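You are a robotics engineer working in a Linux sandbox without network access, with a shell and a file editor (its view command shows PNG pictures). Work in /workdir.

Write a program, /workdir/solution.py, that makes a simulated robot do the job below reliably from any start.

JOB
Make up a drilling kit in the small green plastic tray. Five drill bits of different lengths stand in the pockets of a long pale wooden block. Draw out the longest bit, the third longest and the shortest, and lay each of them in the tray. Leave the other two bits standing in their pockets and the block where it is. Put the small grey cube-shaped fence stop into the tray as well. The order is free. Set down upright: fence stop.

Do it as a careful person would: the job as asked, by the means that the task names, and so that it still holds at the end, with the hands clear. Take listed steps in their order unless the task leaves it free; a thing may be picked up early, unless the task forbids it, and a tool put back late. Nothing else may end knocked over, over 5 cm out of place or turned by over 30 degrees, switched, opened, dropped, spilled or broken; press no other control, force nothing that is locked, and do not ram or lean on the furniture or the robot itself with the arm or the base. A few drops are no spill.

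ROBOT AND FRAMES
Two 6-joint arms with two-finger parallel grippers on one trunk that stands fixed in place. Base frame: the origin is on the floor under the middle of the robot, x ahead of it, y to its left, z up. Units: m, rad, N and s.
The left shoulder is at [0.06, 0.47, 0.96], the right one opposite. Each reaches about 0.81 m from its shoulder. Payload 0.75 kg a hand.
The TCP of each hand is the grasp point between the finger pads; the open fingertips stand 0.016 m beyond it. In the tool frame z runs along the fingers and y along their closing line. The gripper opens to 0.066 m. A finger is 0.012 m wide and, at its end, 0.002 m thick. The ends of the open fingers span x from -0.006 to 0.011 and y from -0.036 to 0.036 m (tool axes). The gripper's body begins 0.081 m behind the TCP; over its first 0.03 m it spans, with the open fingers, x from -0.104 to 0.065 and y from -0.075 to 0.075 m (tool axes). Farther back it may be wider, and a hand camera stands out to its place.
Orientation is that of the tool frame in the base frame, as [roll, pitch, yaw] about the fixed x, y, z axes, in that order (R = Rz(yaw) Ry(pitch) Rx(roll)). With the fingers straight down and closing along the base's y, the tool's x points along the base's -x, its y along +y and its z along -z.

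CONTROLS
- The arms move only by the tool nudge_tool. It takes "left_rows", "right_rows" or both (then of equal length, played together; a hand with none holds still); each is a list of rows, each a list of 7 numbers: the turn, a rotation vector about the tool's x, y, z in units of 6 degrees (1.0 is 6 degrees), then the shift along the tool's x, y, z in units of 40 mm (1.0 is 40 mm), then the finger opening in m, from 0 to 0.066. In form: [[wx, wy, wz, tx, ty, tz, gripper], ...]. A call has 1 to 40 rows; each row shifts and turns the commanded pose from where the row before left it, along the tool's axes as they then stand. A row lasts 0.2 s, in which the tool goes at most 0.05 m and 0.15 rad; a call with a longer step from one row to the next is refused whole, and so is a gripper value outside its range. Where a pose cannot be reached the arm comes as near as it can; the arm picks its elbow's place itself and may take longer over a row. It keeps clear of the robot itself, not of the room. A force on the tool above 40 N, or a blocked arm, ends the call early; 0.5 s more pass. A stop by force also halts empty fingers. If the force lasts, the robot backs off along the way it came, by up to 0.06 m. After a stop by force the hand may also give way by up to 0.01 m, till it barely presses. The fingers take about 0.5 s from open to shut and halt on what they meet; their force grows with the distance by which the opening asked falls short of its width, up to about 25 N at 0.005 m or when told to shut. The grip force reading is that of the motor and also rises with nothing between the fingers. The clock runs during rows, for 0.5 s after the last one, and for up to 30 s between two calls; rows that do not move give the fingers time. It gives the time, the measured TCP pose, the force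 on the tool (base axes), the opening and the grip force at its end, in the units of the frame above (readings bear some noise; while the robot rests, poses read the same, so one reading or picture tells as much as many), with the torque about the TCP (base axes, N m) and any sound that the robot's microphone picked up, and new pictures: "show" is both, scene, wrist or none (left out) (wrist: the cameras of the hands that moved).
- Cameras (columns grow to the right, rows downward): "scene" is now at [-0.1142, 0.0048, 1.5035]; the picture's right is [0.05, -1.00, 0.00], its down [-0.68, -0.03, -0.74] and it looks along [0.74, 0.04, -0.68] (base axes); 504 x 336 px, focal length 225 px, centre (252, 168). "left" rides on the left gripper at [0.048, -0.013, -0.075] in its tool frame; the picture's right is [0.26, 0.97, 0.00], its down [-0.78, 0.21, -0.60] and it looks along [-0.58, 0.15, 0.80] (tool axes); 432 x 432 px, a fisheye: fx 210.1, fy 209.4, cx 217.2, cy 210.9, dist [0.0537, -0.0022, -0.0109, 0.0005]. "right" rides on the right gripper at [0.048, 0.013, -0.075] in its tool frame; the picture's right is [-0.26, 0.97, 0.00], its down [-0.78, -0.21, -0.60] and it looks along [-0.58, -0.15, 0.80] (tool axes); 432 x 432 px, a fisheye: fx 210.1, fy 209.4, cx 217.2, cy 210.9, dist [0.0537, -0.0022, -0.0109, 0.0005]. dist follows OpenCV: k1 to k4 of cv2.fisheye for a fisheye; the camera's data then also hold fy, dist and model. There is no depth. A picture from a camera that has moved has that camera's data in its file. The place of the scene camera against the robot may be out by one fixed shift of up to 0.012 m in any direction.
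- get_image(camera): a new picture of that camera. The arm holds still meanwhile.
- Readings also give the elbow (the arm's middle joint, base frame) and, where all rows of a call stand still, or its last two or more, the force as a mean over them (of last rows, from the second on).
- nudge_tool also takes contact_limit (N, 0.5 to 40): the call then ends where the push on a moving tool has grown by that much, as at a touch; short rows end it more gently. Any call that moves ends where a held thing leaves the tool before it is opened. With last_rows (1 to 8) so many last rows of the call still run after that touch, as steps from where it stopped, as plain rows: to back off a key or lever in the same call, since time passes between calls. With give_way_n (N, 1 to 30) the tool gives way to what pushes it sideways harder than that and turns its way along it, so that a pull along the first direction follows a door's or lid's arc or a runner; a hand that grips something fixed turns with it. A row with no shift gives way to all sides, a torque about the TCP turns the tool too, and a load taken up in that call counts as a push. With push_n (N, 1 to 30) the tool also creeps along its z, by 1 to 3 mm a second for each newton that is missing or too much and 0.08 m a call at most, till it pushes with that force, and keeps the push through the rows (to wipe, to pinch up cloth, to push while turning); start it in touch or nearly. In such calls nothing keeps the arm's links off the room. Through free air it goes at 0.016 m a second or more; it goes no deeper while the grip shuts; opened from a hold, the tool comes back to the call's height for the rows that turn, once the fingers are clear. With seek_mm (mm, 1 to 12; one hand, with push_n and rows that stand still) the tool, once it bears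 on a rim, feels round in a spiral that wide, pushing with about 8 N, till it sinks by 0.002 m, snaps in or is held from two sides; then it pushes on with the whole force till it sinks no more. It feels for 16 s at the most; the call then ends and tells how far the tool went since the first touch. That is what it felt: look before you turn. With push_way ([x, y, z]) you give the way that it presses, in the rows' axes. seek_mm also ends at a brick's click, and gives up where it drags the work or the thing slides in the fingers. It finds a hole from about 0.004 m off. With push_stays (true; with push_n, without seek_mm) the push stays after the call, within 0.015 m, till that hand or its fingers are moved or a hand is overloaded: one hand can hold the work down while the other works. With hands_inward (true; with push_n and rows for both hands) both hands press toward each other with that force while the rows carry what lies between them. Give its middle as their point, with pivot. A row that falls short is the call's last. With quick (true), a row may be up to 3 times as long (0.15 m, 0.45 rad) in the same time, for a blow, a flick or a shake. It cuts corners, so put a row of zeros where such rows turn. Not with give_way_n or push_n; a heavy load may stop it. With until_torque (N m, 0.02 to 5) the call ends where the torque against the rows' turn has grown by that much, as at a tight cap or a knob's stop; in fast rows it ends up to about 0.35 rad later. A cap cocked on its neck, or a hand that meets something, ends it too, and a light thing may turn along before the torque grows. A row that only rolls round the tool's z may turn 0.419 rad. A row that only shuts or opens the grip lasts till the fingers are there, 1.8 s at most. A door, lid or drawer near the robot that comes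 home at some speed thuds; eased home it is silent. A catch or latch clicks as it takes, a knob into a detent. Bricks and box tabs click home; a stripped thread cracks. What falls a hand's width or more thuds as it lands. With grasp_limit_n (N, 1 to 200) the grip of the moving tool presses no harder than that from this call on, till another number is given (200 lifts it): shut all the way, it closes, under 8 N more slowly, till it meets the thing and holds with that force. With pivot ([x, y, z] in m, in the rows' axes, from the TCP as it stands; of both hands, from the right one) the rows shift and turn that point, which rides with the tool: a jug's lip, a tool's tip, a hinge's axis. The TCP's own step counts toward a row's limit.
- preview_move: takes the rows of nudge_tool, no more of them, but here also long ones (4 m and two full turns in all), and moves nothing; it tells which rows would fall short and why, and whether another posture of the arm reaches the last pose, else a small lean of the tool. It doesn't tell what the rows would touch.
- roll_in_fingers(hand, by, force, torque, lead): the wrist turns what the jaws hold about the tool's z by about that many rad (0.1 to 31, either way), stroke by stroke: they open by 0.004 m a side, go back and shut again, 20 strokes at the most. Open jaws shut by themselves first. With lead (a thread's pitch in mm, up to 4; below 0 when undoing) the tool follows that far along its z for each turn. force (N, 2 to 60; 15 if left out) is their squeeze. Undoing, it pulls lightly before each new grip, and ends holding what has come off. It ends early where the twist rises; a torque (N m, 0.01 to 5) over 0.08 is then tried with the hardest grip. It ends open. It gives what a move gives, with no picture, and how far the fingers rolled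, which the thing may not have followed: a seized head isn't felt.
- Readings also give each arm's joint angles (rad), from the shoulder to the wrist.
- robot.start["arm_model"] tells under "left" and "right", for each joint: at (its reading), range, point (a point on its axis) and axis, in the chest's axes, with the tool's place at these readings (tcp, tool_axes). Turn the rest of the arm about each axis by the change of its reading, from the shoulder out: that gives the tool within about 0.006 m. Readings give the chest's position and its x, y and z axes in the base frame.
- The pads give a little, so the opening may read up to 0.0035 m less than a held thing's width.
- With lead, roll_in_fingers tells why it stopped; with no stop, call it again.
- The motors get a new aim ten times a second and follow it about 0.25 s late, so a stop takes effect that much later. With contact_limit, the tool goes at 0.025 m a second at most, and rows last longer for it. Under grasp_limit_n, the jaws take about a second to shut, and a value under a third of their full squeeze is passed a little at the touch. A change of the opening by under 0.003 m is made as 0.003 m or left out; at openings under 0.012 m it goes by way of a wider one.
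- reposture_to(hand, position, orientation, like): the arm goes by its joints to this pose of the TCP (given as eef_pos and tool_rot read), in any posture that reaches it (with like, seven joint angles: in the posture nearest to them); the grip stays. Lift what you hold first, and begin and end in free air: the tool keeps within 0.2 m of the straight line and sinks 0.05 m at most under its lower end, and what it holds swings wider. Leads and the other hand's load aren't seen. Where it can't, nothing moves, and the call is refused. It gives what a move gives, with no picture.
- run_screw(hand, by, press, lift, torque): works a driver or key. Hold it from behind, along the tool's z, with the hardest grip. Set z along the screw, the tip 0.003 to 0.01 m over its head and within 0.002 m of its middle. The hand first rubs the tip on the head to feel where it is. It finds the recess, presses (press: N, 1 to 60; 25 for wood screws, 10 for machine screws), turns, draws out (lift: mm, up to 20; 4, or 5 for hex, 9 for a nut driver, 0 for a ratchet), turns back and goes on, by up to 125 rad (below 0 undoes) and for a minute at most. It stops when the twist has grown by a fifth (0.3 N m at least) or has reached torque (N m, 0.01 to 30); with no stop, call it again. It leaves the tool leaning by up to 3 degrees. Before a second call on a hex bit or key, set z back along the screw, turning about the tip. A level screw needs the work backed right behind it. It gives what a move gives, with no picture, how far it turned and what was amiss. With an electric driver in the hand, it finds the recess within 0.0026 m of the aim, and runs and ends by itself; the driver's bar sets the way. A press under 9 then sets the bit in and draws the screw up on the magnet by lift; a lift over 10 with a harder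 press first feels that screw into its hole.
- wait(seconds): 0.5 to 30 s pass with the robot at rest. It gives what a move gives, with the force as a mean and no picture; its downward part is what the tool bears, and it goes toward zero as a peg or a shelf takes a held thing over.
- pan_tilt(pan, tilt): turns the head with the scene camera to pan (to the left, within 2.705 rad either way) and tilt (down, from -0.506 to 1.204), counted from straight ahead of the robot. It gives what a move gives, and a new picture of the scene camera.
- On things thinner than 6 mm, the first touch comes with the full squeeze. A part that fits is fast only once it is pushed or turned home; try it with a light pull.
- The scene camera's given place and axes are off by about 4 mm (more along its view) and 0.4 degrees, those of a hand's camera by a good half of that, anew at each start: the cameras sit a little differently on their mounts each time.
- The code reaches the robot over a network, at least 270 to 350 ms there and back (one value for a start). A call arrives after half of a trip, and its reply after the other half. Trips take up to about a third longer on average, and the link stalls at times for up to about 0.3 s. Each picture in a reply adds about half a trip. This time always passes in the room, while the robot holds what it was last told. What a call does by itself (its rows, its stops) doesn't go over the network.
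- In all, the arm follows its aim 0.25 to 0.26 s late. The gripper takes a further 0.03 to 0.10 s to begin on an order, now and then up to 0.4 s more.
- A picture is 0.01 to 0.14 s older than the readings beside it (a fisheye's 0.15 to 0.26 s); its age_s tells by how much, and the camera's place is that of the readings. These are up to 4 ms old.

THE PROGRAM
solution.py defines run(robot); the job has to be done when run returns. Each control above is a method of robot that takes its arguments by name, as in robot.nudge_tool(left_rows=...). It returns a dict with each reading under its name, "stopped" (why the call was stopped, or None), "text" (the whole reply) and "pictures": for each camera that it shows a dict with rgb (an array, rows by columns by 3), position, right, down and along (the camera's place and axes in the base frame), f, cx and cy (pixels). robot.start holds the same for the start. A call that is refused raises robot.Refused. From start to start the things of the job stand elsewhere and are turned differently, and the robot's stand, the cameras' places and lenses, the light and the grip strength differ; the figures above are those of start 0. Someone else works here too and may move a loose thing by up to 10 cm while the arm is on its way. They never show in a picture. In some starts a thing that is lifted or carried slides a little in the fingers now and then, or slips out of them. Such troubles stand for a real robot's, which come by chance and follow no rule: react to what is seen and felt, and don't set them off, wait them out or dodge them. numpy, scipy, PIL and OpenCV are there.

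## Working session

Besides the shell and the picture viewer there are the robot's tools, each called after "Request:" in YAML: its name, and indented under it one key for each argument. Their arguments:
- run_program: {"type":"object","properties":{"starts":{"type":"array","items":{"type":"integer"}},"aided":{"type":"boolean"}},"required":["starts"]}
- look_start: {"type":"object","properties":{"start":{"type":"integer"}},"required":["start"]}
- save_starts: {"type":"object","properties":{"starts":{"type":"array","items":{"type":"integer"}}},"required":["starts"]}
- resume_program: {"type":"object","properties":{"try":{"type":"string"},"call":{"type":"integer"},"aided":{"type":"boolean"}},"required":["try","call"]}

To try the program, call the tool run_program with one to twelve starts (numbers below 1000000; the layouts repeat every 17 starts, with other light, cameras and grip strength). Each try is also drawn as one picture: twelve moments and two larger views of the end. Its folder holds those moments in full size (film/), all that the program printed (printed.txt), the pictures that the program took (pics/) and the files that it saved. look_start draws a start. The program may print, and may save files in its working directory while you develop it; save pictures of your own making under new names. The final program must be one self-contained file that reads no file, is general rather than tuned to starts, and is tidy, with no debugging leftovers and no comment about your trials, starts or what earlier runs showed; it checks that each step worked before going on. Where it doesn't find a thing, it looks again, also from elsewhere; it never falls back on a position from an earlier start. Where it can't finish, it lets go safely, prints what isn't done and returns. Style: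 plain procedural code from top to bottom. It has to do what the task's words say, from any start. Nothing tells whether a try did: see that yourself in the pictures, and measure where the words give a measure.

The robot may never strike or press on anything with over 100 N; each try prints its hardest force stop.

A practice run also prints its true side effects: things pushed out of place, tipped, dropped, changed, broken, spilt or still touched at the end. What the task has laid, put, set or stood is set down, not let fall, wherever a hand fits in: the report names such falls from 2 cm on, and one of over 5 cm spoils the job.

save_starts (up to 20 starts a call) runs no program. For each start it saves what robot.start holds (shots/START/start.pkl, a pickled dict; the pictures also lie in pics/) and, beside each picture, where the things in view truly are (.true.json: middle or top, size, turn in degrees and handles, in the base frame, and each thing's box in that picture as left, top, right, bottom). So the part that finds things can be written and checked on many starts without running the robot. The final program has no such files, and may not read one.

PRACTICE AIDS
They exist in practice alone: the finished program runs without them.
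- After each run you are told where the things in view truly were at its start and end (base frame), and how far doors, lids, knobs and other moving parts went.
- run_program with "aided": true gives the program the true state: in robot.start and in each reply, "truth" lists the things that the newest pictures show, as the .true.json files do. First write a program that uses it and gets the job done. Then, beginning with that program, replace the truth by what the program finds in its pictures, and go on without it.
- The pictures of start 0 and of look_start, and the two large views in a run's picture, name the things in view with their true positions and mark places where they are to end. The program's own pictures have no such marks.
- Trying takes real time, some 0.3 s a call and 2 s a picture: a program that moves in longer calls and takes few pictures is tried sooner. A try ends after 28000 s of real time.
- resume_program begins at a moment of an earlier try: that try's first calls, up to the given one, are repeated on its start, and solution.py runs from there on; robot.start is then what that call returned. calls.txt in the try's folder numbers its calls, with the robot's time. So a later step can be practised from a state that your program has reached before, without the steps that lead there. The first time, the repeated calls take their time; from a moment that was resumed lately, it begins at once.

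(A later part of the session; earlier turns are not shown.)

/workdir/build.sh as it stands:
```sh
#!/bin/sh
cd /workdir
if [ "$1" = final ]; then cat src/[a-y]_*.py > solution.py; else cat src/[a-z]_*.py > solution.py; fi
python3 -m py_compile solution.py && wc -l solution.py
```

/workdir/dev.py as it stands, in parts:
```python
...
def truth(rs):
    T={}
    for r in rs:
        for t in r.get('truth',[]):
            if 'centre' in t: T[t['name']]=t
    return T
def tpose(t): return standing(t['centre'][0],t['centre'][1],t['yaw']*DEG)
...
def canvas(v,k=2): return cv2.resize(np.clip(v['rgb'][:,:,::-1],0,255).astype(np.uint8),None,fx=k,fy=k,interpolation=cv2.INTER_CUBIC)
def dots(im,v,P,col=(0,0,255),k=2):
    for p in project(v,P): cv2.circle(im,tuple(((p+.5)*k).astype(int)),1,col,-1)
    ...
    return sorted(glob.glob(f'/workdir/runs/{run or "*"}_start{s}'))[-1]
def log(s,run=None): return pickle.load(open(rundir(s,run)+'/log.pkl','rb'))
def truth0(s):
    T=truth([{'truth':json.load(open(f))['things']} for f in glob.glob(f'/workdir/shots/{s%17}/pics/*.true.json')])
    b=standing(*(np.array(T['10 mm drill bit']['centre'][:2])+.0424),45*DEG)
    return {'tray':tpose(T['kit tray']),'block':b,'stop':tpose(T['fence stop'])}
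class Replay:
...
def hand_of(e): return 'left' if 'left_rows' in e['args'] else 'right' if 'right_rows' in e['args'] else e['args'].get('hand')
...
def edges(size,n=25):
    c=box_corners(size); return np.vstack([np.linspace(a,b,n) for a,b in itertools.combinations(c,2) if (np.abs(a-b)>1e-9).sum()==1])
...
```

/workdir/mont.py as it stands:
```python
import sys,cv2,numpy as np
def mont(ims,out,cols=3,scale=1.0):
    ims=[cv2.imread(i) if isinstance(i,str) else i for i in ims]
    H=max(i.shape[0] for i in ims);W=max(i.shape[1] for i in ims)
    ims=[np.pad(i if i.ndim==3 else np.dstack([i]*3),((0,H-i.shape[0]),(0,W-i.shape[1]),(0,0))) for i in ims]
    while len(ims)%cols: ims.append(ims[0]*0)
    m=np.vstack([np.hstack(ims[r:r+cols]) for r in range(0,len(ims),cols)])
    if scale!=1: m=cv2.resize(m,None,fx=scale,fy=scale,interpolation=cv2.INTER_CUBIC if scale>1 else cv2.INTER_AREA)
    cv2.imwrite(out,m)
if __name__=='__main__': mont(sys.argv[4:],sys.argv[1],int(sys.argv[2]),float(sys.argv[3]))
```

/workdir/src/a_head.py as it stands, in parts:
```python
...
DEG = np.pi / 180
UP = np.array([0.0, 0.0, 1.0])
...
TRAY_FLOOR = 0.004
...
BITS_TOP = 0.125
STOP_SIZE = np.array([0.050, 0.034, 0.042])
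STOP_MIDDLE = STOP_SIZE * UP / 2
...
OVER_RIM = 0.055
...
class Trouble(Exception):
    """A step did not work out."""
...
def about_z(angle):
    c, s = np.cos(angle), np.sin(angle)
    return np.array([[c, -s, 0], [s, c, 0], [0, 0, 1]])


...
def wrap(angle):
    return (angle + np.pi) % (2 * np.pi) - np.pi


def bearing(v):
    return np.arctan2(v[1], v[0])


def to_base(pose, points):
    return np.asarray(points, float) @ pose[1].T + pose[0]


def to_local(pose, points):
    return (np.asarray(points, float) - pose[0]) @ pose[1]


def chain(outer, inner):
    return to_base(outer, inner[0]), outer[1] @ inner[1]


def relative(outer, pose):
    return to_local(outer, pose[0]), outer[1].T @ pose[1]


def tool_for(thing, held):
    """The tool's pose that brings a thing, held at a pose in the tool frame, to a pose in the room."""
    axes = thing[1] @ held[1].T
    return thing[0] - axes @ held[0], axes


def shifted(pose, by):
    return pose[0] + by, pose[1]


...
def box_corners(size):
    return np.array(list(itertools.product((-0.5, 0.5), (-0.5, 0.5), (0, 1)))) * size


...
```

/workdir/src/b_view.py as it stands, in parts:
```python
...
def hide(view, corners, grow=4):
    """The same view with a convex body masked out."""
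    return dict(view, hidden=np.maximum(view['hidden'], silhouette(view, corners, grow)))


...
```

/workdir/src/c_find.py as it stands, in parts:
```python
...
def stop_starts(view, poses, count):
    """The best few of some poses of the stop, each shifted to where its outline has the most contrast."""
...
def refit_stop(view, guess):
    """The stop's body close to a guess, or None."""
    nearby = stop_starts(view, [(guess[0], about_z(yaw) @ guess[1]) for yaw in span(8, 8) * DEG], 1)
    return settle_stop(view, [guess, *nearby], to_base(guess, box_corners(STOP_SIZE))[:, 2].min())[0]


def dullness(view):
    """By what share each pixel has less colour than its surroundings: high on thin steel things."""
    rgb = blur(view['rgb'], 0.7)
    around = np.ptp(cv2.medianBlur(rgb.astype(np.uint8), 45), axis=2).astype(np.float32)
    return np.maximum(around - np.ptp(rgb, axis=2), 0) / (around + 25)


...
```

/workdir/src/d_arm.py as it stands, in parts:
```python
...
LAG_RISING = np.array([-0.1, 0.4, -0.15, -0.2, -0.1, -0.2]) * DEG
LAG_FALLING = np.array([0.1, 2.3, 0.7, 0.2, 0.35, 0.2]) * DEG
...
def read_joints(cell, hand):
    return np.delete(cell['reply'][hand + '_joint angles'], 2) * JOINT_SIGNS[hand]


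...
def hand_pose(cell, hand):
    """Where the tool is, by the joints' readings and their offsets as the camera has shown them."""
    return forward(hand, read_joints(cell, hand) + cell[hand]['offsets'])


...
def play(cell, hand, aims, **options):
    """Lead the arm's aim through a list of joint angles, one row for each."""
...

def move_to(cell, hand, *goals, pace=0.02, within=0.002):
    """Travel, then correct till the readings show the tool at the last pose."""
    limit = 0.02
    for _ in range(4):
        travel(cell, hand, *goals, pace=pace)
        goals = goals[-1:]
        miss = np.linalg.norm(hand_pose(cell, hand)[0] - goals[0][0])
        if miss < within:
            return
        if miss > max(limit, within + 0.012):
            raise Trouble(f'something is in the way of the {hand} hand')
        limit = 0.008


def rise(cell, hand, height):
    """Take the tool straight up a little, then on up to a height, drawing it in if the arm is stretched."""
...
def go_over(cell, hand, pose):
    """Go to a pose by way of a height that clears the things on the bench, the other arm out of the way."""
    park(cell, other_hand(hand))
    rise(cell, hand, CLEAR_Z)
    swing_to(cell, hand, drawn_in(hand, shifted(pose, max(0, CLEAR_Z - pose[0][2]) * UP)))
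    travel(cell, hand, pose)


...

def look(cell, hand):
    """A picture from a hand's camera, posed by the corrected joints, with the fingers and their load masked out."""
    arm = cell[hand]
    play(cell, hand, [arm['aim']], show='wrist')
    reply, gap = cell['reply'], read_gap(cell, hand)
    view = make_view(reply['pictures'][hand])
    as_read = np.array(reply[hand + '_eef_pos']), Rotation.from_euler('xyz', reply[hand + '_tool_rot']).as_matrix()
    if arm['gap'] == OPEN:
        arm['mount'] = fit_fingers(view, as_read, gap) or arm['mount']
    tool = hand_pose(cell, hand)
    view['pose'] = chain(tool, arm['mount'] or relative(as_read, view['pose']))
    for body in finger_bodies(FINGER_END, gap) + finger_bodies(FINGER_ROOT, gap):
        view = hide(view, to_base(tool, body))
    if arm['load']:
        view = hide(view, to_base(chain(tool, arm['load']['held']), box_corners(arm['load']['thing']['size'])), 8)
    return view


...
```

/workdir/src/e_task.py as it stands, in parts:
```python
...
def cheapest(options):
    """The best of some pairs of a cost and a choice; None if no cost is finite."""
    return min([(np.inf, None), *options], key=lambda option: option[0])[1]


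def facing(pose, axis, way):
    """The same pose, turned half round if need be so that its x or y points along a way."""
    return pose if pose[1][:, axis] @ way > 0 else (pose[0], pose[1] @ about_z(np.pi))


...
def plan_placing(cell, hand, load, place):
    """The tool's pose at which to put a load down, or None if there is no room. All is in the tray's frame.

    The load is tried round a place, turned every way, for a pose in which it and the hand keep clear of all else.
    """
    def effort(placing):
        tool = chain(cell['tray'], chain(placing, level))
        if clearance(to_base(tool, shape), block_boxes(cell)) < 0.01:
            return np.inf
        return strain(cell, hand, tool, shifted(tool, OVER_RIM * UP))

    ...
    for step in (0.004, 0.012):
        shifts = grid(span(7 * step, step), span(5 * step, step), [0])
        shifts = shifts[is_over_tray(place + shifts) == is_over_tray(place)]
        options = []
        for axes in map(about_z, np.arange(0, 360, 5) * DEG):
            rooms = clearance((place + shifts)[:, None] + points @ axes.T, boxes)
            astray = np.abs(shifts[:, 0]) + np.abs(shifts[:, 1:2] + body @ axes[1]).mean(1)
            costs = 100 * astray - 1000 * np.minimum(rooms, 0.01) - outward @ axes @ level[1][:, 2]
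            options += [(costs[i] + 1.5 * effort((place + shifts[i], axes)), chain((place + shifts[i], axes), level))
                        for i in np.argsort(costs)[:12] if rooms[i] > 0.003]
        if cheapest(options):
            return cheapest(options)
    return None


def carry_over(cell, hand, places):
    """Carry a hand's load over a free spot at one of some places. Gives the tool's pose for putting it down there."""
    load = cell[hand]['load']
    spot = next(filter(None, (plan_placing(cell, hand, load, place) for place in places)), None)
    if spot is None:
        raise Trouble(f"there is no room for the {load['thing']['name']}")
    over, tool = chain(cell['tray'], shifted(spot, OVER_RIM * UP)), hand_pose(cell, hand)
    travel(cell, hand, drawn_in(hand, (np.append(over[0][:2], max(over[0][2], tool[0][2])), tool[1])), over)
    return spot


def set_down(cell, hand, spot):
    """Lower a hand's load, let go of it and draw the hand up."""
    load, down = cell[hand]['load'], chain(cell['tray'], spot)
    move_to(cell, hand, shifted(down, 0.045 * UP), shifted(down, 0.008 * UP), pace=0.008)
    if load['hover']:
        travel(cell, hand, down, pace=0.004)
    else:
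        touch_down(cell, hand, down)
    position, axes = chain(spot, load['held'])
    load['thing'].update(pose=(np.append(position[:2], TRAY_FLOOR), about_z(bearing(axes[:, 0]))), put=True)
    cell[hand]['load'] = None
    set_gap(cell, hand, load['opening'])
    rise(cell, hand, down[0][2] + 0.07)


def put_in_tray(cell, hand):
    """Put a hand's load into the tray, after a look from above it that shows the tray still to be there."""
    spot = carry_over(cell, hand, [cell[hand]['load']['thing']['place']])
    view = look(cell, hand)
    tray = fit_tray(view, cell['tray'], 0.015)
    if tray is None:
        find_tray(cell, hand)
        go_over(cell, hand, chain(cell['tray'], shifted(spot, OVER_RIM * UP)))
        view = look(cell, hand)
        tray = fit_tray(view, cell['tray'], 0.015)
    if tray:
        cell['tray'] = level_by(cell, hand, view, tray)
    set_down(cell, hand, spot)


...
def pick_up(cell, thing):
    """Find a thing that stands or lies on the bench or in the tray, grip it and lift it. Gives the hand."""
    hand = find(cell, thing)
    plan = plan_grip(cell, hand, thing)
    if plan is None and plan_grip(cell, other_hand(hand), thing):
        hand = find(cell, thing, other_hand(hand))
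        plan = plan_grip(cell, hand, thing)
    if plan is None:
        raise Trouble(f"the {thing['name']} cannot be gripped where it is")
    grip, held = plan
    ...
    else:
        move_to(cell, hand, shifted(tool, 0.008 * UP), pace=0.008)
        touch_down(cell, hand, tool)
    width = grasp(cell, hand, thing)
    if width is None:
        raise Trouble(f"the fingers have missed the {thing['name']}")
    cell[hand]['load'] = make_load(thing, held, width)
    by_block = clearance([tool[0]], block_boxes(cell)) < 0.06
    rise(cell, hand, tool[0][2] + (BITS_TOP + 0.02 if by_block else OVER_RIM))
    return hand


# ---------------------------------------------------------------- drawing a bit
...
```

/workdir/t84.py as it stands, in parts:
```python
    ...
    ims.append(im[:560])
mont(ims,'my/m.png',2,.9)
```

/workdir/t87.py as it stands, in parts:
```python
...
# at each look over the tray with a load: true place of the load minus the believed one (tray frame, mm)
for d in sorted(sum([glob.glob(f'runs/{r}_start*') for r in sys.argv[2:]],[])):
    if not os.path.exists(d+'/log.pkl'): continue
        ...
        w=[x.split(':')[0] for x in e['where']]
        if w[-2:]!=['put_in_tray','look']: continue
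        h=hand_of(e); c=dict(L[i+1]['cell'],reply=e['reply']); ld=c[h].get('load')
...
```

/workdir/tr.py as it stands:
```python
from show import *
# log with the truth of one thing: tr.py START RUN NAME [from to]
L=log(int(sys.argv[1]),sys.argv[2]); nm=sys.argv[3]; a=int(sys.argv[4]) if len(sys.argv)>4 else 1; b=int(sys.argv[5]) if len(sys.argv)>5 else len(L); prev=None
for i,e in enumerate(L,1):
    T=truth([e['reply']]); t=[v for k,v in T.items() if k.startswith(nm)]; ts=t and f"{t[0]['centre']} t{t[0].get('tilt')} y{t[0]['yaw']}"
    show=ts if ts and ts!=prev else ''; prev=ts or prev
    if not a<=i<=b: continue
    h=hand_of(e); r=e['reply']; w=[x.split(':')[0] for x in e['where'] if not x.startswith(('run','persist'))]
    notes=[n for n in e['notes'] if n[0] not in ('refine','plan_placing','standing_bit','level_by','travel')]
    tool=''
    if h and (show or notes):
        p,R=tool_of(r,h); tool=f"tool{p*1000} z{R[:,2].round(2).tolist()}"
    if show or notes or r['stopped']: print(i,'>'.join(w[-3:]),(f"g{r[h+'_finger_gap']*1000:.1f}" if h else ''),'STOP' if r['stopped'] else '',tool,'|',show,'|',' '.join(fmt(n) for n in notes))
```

```bash
cd /workdir && cat > t88.py <<'E'
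from dev import *
import copy
def fit_held_stop(view, guess):
    return refit_stop(view, *stop_starts(view, [shifted(guess, -drop * UP) for drop in (0, 0.01, 0.02)], 1))
E=[];ims=[]
for d in sorted(sum([glob.glob(f'runs/{r}_start*') for r in sys.argv[2:]],[])):
    if not os.path.exists(d+'/log.pkl'): continue
    L=pickle.load(open(d+'/log.pkl','rb')); s=int(d.split('start')[1])
    for i,e in enumerate(L[:-1]):
        w=[x.split(':')[0] for x in e['where']]
        if w[-2:]!=['put_in_tray','look']: continue
        h=hand_of(e); c=dict(copy.deepcopy(L[i+1]['cell']),reply=e['reply']); ld=c[h].get('load')
        if not ld or 'thing' not in ld or ld['thing']['pocket'] is not None: continue
        T=truth([e['reply']])
        if 'fence stop' not in T or 'kit tray' not in T: continue
        c['robot']=Replay(e['reply']); c[h]['load']=None; v=look(c,h)
        tr=facing(tpose(T['kit tray']),0,c['tray'][1][:,0]); tool=hand_pose(c,h); g=chain(tool,ld['held'])
        def err(p): return (to_local(tr,T['fence stop']['centre'])-to_base(relative(c['tray'],p),STOP_MIDDLE))*1000
        t=time.time(); p=fit_held_stop(v,shifted(g,float(sys.argv[1])*UP)); t=time.time()-t
        print(d[5:],i+1,'before',err(g),'after',p and err(p),p and round(wrap(bearing(p[1][:,0])-bearing(g[1][:,0]))/DEG),'%.2fs'%t)
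        if p: E.append([*err(g),*err(p)])
        im=canvas(v,1); dots(im,v,to_base(g,edges(STOP_SIZE)),(255,0,0),1)
        if p: dots(im,v,to_base(p,edges(STOP_SIZE)),(0,0,255),1)
        im=im[40:300,80:360].copy(); cv2.putText(im,d[5:],(4,250),0,0.5,(0,255,255),1); ims.append(im)
E=np.array(E); print(len(E),len(ims),E.mean(0),E.std(0)); mont(ims,'my/m.png',7,0.9)
E
python3 t88.py 0 016 027 028 031 035
```

```text
016_start119 33 before [-0.3  5.6 -0.1] after [ 2.   5.7 -1.5] 4 0.20s
016_start132 35 before [ 0.6  4.8 -1.6] after [ 0.9  6.1 -0.4] -1 0.19s
016_start144 34 before [-3.2 -1.2 -0.7] after [-2.5 -0.3  0.4] -1 0.16s
016_start150 35 before [-2.9 -2.3  0.4] after [-3.1 -2.5  1.2] -1 0.14s
027_start135 42 before [-5.8 -2.9  1.5] after [-5.2 -2.4  1.7] 0 0.15s
027_start144 63 before [-0.4  3.8  0.2] after None None 0.16s
027_start150 59 before [-3.4 -1.3  3.3] after [-4.  -2.3  1.9] 0 0.26s
027_start152 61 before [-8.8 -0.2  2.6] after [-8.2  1.   5.2] -1 0.17s
028_start170 36 before [-1.2  7.7  3. ] after [ 1.7  3.3 -0.2] 5 0.12s
028_start171 34 before [ 0.3  0.7 -0. ] after [-1.6  4.1  0.4] -2 0.14s
028_start173 34 before [-1.   3.8  1.6] after [2.2 6.1 1.2] 0 0.14s
028_start175 35 before [-4.  -1.4  0.4] after [-4.1 -2.3  0.8] -1 0.14s
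028_start177 53 before [-2.5 -1.  -1.1] after [-3.2 -2.3  0.2] -1 0.14s
028_start178 52 before [-3.5 -2.2 -1.9] after [-2.8 -1.6 -0.1] -1 0.17s
028_start182 35 before [-1.4  3.9 -0.7] after [-1.5  4.2  0.8] -2 0.21s
028_start183 36 before [-10.9  -0.4  -1.1] after [-10.5   1.7   0.3] -1 0.23s
028_start185 34 before [-1.2  3.8  1.3] after [-1.   4.5  1.8] -1 0.24s
031_start177 35 before [-3.6 -2.5 -0.1] after [-3.  -1.3  1.2] -1 0.25s
031_start180 51 before [-0.7  0.9 -1.5] after [ 2.8  0.9 -0. ] -1 0.25s
031_start205 33 before [-2.2  0.6 -1.7] after [-1.1  3.6  0.3] -1 0.22s
031_start212 37 before [-4.1 -1.1 -0.6] after [-4.5 -0.4  1.2] -2 0.21s
031_start219 33 before [ 1.8  8.6 -6.2] after [ 2.4  8.9 -3.9] 0 0.22s
031_start224 31 before [-3.4  2.5  0.3] after [-0.4  3.9 -1.9] 0 0.23s
031_start227 33 before [ 1.2  3.8 -0.7] after [ 1.5  2.7 -0.8] 0 0.25s
031_start234 39 before [ 1.2  3.1 -1.1] after [ 0.9  3.6 -0.9] -1 0.26s
031_start238 31 before [-1.2  3.2  3.1] after [-1.   1.7  0.3] 6 0.23s
031_start254 34 before [-3.9 -4.1 -2.1] after [-3.2 -2.2 -0.4] -1 0.24s
031_start284 49 before [0.1 4.2 0.8] after [-0.   3.2 -0.1] -1 0.24s
031_start296 34 before [-3.2 -2.7 -0.9] after [-2.8 -2.   1.4] -1 0.23s
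035_start1005 40 before [ -2.1   0.5 -22.8] after [-2.3 -1.9 -0.4] 0 0.21s
035_start1005 46 before [ -2.7  -1.6 -22.6] after [-2.1 -0.2 -0. ] -1 0.21s
035_start1005 55 before [ -1.9  -1.  -23.7] after [-1.4  0.6 -1.3] -1 0.21s
035_start1009 31 before [-6.3  0.5 -0.2] after [-6.6  1.   0.7] -1 0.23s
035_start1014 36 before [-3.4  2.   1.5] after [-4.5  0.5  1.2] -3 0.26s
035_start152 38 before [-2.7 -0.5 -3.8] after [-2.7  0.1 -0.6] -2 0.25s
035_start183 53 before [ 0.4  4.7 -2.7] after [ 1.   6.7 -2.2] -1 0.25s
035_start202 32 before [ 1.2  6.3 -3. ] after [ 1.2  6.7 -1.5] -1 0.23s
035_start229 51 before [-1.5  3.6 -2.2] after [-2.4  3.7  0.7] -1 0.22s
035_start264 47 before [ 2.  -0.4 -0.7] after [1.2 0.5 0.1] 0 0.24s
035_start273 52 before [-0.2  4.  -5.1] after [ 3.4  4.4 -2.4] -1 0.24s
035_start276 35 before [-0.8  3.7 -0.1] after [2.1 1.8 0.5] -1 0.21s
035_start279 33 before [ 0.6  0.4 -8.8] after [ 0.8 -0.4 -2.1] 0 0.21s
035_start290 33 before [-1.8  2.5 -0.4] after [1.6 3.9 0.6] -2 0.22s
42 43 [-2.1  1.4 -2.3 -1.4  1.7  0.1] [2.6 3.  6.2 3.  3.  1.5]
```

View /workdir/my/m.png

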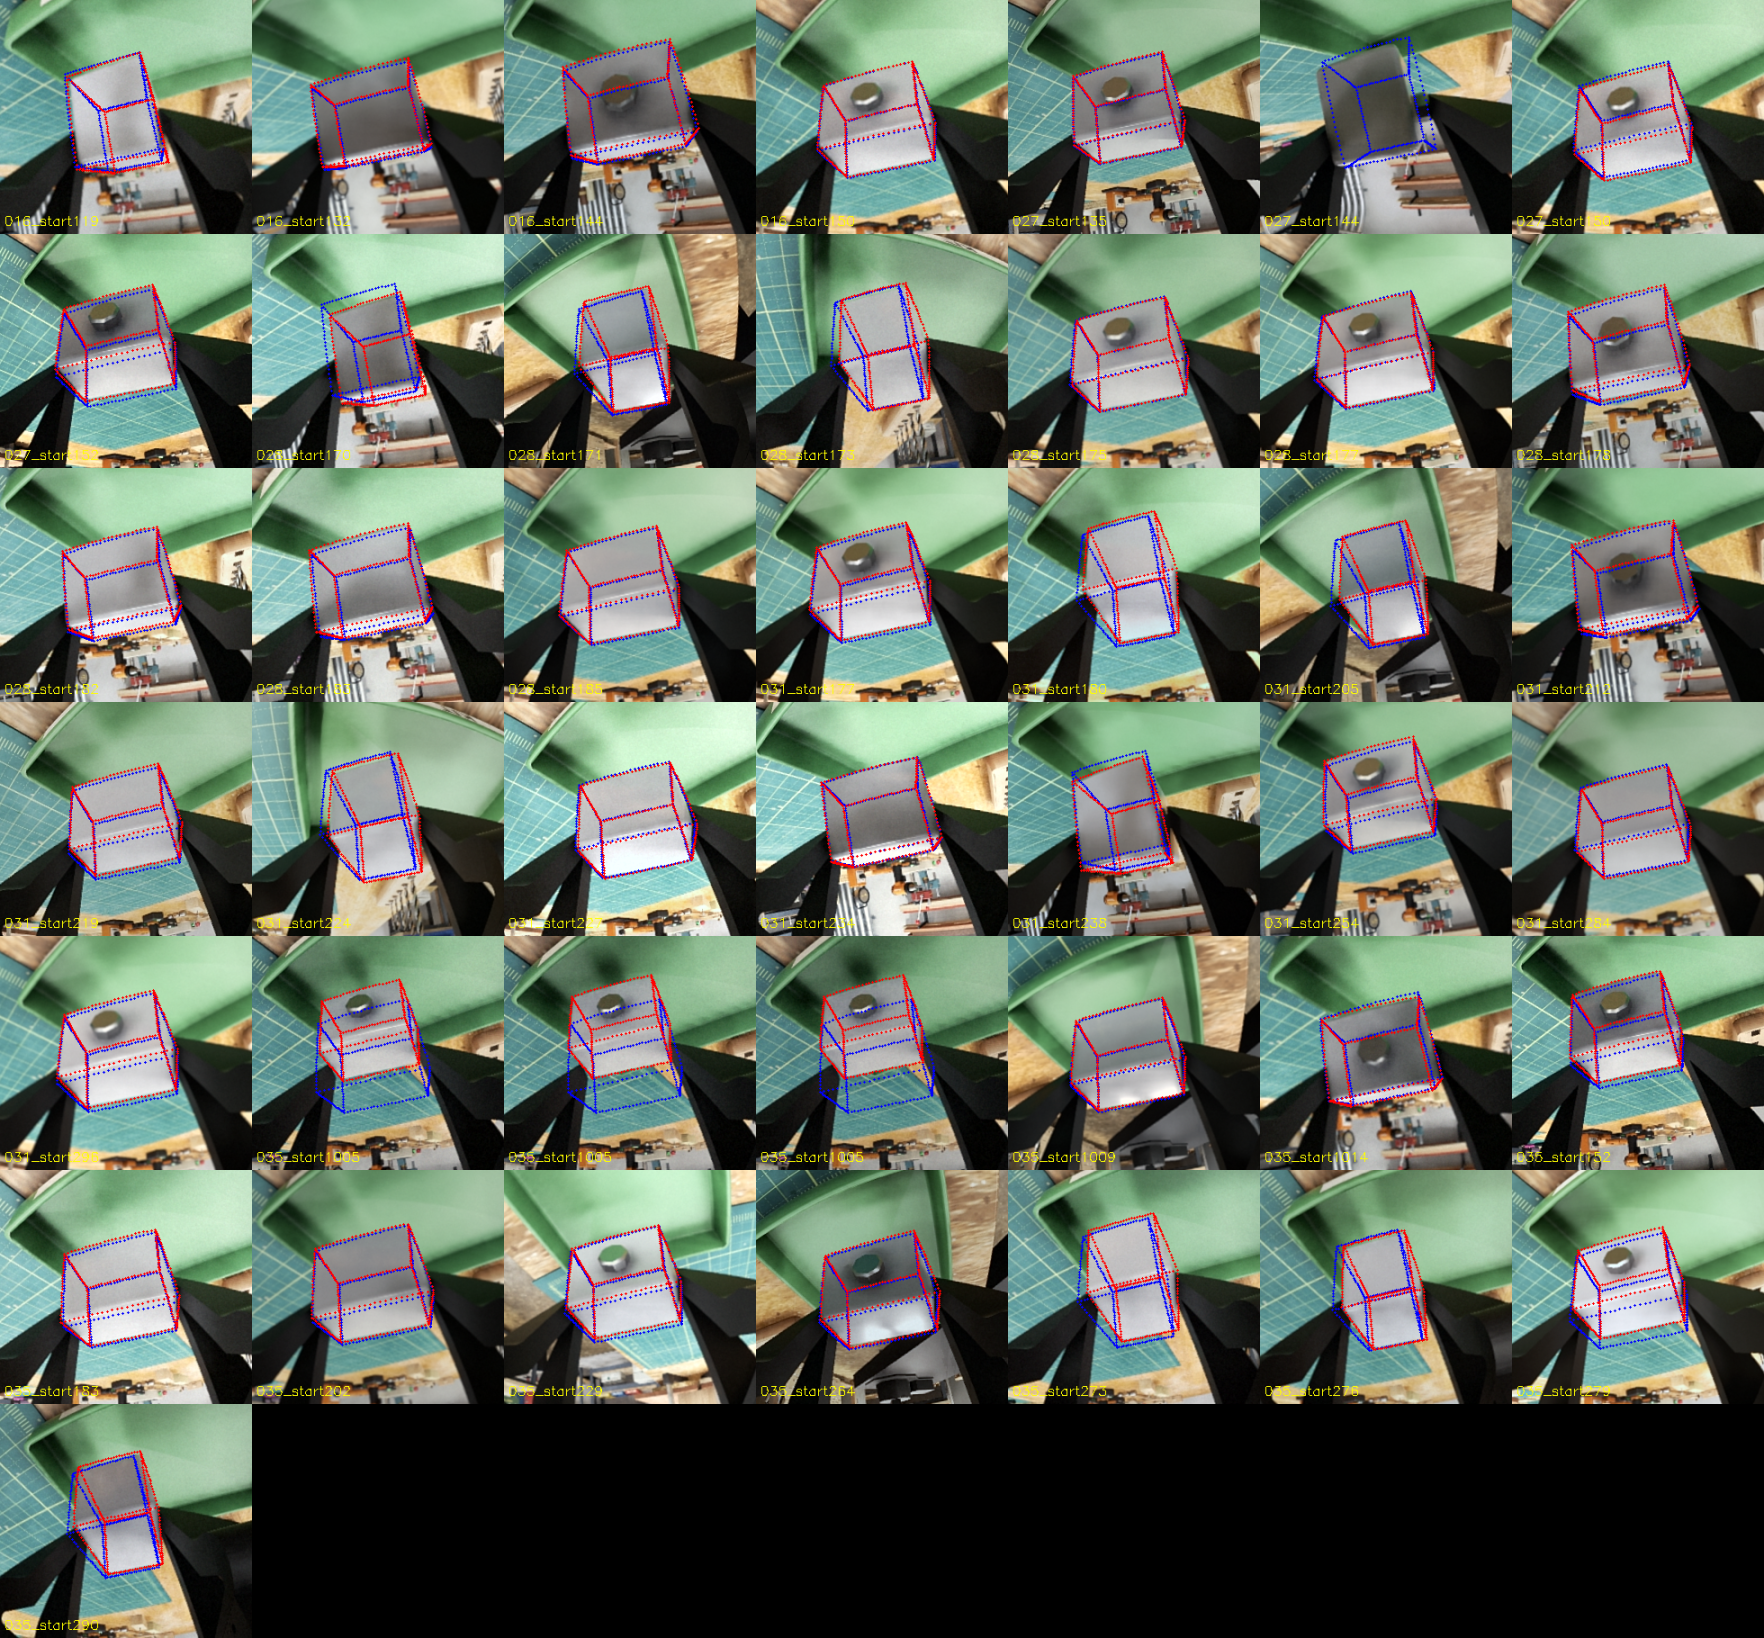

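```bash
cd /workdir && rm -rf old/src_v6 && cp -r src old/src_v6 && python3 - <<'E'
import re
def sub(path, old, new, count=1):
    s=open(path).read(); assert s.count(old)==count, (path, old, s.count(old)); open(path,'w').write(s.replace(old,new))
sub('src/c_find.py', '''def dullness(view):''', '''def fit_held_stop(view, guess):
    """The stop's body in the fingers, between which it may have slid down from a guess; or None."""
    return refit_stop(view, *stop_starts(view, [shifted(guess, -drop * UP) for drop in (0, 0.01, 0.02)], 1))


def dullness(view):''')
sub('src/d_arm.py', '''def look(cell, hand):
''', '''def past_load(view, tool, load):
    """The same view with a hand's load masked out. The stop's place in the fingers is first brought up to date."""
    if load['thing']['pocket'] is None:
        pose = fit_held_stop(view, chain(tool, load['held']))
        if pose:
            load['held'] = to_local(tool, pose[0]), load['held'][1]
    return hide(view, to_base(chain(tool, load['held']), box_corners(load['thing']['size'])), 8)


def look(cell, hand):
''')
sub('src/d_arm.py', '''    if arm['load']:
        view = hide(view, to_base(chain(tool, arm['load']['held']), box_corners(arm['load']['thing']['size'])), 8)
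    return view
''', '''    return past_load(view, tool, arm['load']) if arm['load'] else view
''')
sub('src/d_arm.py', '''def move_to(cell''', '''def ease_off(cell, hand):
    """Bring an arm's aim back to where the arm is, so that it no longer presses on what it has met."""
    arm, rest = cell[hand], read_joints(cell, hand) - (LAG_RISING + LAG_FALLING) / 2
    play(cell, hand, list(np.linspace(arm['aim'], rest, 5)[1:]))
    arm['ways'] = np.zeros(6)


def move_to(cell''')
sub('src/d_arm.py', '''            raise Trouble(f'something is in the way''', '''            ease_off(cell, hand)
            raise Trouble(f'something is in the way''')
sub('src/e_task.py', '''    """The tool's pose at which to put a load down, or None if there is no room. All is in the tray's frame.
''', '''    """The pose in which to let go of a load, or None if there is no room. All is in the tray's frame.
''')
sub('src/e_task.py', '''            options += [(costs[i] + 1.5 * effort((place + shifts[i], axes)), chain((place + shifts[i], axes), level))
                        for i in np.argsort(costs)[:12] if rooms[i] > 0.003]
        if cheapest(options):
            return cheapest(options)
    return None
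''', '''            options += [(costs[i] + 1.5 * effort((place + shifts[i], axes)), (place + shifts[i], axes))
                        for i in np.argsort(costs)[:12] if rooms[i] > 0.003]
        if cheapest(options):
            return chain(cheapest(options), chain(level, load['held']))
    return None


def tool_over(cell, hand, spot, height):
    """The tool's pose that holds its load at a height over a pose in the tray's frame."""
    return tool_for(chain(cell['tray'], shifted(spot, height * UP)), cell[hand]['load']['held'])
''')
sub('src/e_task.py', '''Gives the tool's pose for putting it down there."""''', '''Gives the pose that it is to have there."""''')
sub('src/e_task.py', '''    over, tool = chain(cell['tray'], shifted(spot, OVER_RIM * UP)), hand_pose(cell, hand)
''', '''    over = tool_over(cell, hand, spot, OVER_RIM)
    rise(cell, hand, over[0][2])
    tool = hand_pose(cell, hand)
''')
sub('src/e_task.py', '''    load, down = cell[hand]['load'], chain(cell['tray'], spot)
''', '''    load, down = cell[hand]['load'], tool_over(cell, hand, spot, 0)
''')
sub('src/e_task.py', '''    position, axes = chain(spot, load['held'])
    load['thing'].update(pose=(np.append(position[:2], TRAY_FLOOR), about_z(bearing(axes[:, 0]))), put=True)
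''', '''    load['thing'].update(pose=(np.append(spot[0][:2], TRAY_FLOOR), about_z(bearing(spot[1][:, 0]))), put=True)
''')
sub('src/e_task.py', '''        go_over(cell, hand, chain(cell['tray'], shifted(spot, OVER_RIM * UP)))
''', '''        go_over(cell, hand, tool_over(cell, hand, spot, OVER_RIM))
''')
sub('src/e_task.py', '''    rise(cell, hand, tool[0][2] + (BITS_TOP + 0.02 if by_block else OVER_RIM))
    return hand
''', '''    rise(cell, hand, tool[0][2] + (BITS_TOP + 0.02 if by_block else OVER_RIM))
    look(cell, hand)
    return hand
''')
sub('src/e_task.py', '''grip it and lift it. Gives the hand."""''', '''grip it, lift it and see how it hangs.

    Gives the hand.
    """''')
E
grep -n "plan_placing\|def pick_up" -A0 src/*.py; sed -n '/^def pick_up/,/^    hand = find/p' src/e_task.py; python3 show.py 1014 140 152 035; python3 tr.py 1014 035 "4 mm" 140 170
```

```text
src/e_task.py:246:def plan_placing(cell, hand, load, place):
--
src/e_task.py:287:    spot = next(filter(None, (plan_placing(cell, hand, load, place) for place in places)), None)
--
src/e_task.py:373:            if plan_placing(cell, hand, make_load(thing, held, thing['core'] @ np.abs(held[1][1])), thing['place']):
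--
src/e_task.py:378:def pick_up(cell, thing):
--
src/z_dev.py:38:for _n in ('fit_stop', 'fit_block', 'fit_tray', 'standing_bit', 'level_by', 'plan_grip', 'refit_stop', 'right_way_up', 'plan_placing', 'fit_held_bit', 'fit_lying_bit', 'fit_held_stop'):
def pick_up(cell, thing):
    """Find a thing that stands or lies on the bench or in the tray, grip it, lift it and see how it hangs.

    Gives the hand.
    """
    hand = find(cell, thing)
140 move_by_block:1372>move_to>travel g20  miss[-0.8  0.8 -0.4] 
141 move_by_block:1372>move_to>travel g20  miss[ 0.8  0.  -0.1] 
142 settle_by_block:1379>see_block>look g20  fit_block[533.5  84.4 860.3]-135,[ 0.3 -0. ] level_by[534.3  84.3 861. ]-135,[ 0. -0.] 
143 draw_out:1417>grasp>set_gap g2   
144 move_by_block:1372>move_to>travel g2  miss[-0.8  0.2 -7.7] 
145 move_by_block:1372>move_to>travel g2  miss[ 0.2 -0.3  1.5] 
146 move_by_block:1372>move_to>travel g2  miss[-0.5 -0.9 -6.1] 
147 move_by_block:1372>move_to>travel g2  miss[-0.9 -0.2  1.1] 
148 put_in_tray:1261>carry_over>travel g2  miss[-0.1 -0.7  3.7] 
149 bring:1455>put_in_tray>look g2  fit_tray[ 413.  -108.9  861. ]-45,[-0.3  1.3] level_by[ 411.  -105.5  860.7]-46,[-0.1  0.3] (151, 0.9)
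150 set_down:1247>move_to>travel g2  miss[ 0.2  0.5 -0.3] 
151 put_in_tray:1271>set_down>travel g2  miss[-0.6  0.3  1.1] 
152 put_in_tray:1271>set_down>set_gap g13   
142 settle_by_block>see_block>look g20.3  tool[579.4 133.1 928.6] z[0.52, -0.49, -0.7] |  | fit_block[533.5  84.4 860.3]-135,[ 0.3 -0. ]
144 move_by_block>move_to>travel g2.3  tool[578.4 133.2 948.4] z[0.51, -0.48, -0.71] | [0.585, 0.135, 0.925] t1 y-136.0 | 
145 move_by_block>move_to>travel g2.3  tool[579.7 133.2 957.9] z[0.52, -0.48, -0.71] | [0.586, 0.135, 0.935] t1 y-135.0 | 
146 move_by_block>move_to>travel g2.3  tool[ 482.4   -0.6 1002.5] z[0.52, -0.49, -0.7] | [0.491, 0.005, 0.977] t1 y-135.0 | 
147 move_by_block>move_to>travel g2.3  tool[ 481.9   -0.2 1009.8] z[0.53, -0.5, -0.69] | [0.491, 0.005, 0.985] t1 y-135.0 | 
148 put_in_tray>carry_over>travel g2.3  tool[372.5 -94.3 943.9] z[0.25, -0.61, -0.76] | [0.385, -0.105, 0.935] t83 y19.0 | 
149 bring>put_in_tray>look g2.3  tool[372.3 -93.7 942.5] z[0.25, -0.6, -0.76] | [0.385, -0.105, 0.933] t83 y19.0 | fit_tray[ 413.  -108.9  861. ]-45,[-0.3  1.3]
150 set_down>move_to>travel g2.3  tool[372.6 -97.4 892.2] z[0.25, -0.62, -0.75] | [0.385, -0.108, 0.883] t84 y19.0 | 
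151 put_in_tray>set_down>travel g2.3  tool[372.2 -97.4 885.6] z[0.25, -0.61, -0.75] | [0.385, -0.108, 0.877] t84 y19.0 | 
152 put_in_tray>set_down>set_gap g13.3  tool[372.  -97.1 884.2] z[0.25, -0.61, -0.75] | [0.385, -0.108, 0.869] t93 y19.0 | 
158 find_tray>look_at>look g66.1  tool[ 369.6  -25.1 1004.8] z[0.34, -0.51, -0.79] |  | fit_tray[ 412.4 -106.3  860.4]-46,[-0.2  0.6] lying[ 370.  -111.8  868.8]108 mark 0.57
163 find_tray>look_at>look g66.1  tool[ 369.5  -25.4 1000.2] z[0.34, -0.51, -0.79] |  | fit_tray[ 410.7 -104.4  859.8]-46,[0.  0.3] refit_stop[ 434.7 -147.5  867.3]-65,[0. 0.] lying[426.7 -71.4 868.9]144 mark 0.72 lying[391.2 -82.1 868.9]132 mark 0.77 lying[ 369.2 -111.4  868.9]108 mark 0.58
168 find_block>look g66.1  tool[ 488.4  142.5 1071.7] z[0.56, -0.51, -0.65] |  | fit_block[527.2  88.5 862. ]-136,[-0.  -0.6]
```

```bash
cd /workdir && python3 - <<'E'
s=open('src/e_task.py').read()
s=s.replace('''    """Find a thing that stands or lies on the bench or in the tray, grip it, lift it and see how it hangs.

    Gives the hand.
    """''','''    """Find a thing on the bench or in the tray, grip it, lift it and see how it hangs. Gives the hand."""''')
open('src/e_task.py','w').write(s)
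E
./build.sh; awk 'length>120' src/[a-y]_*.py
```

```text
1609 solution.py
```

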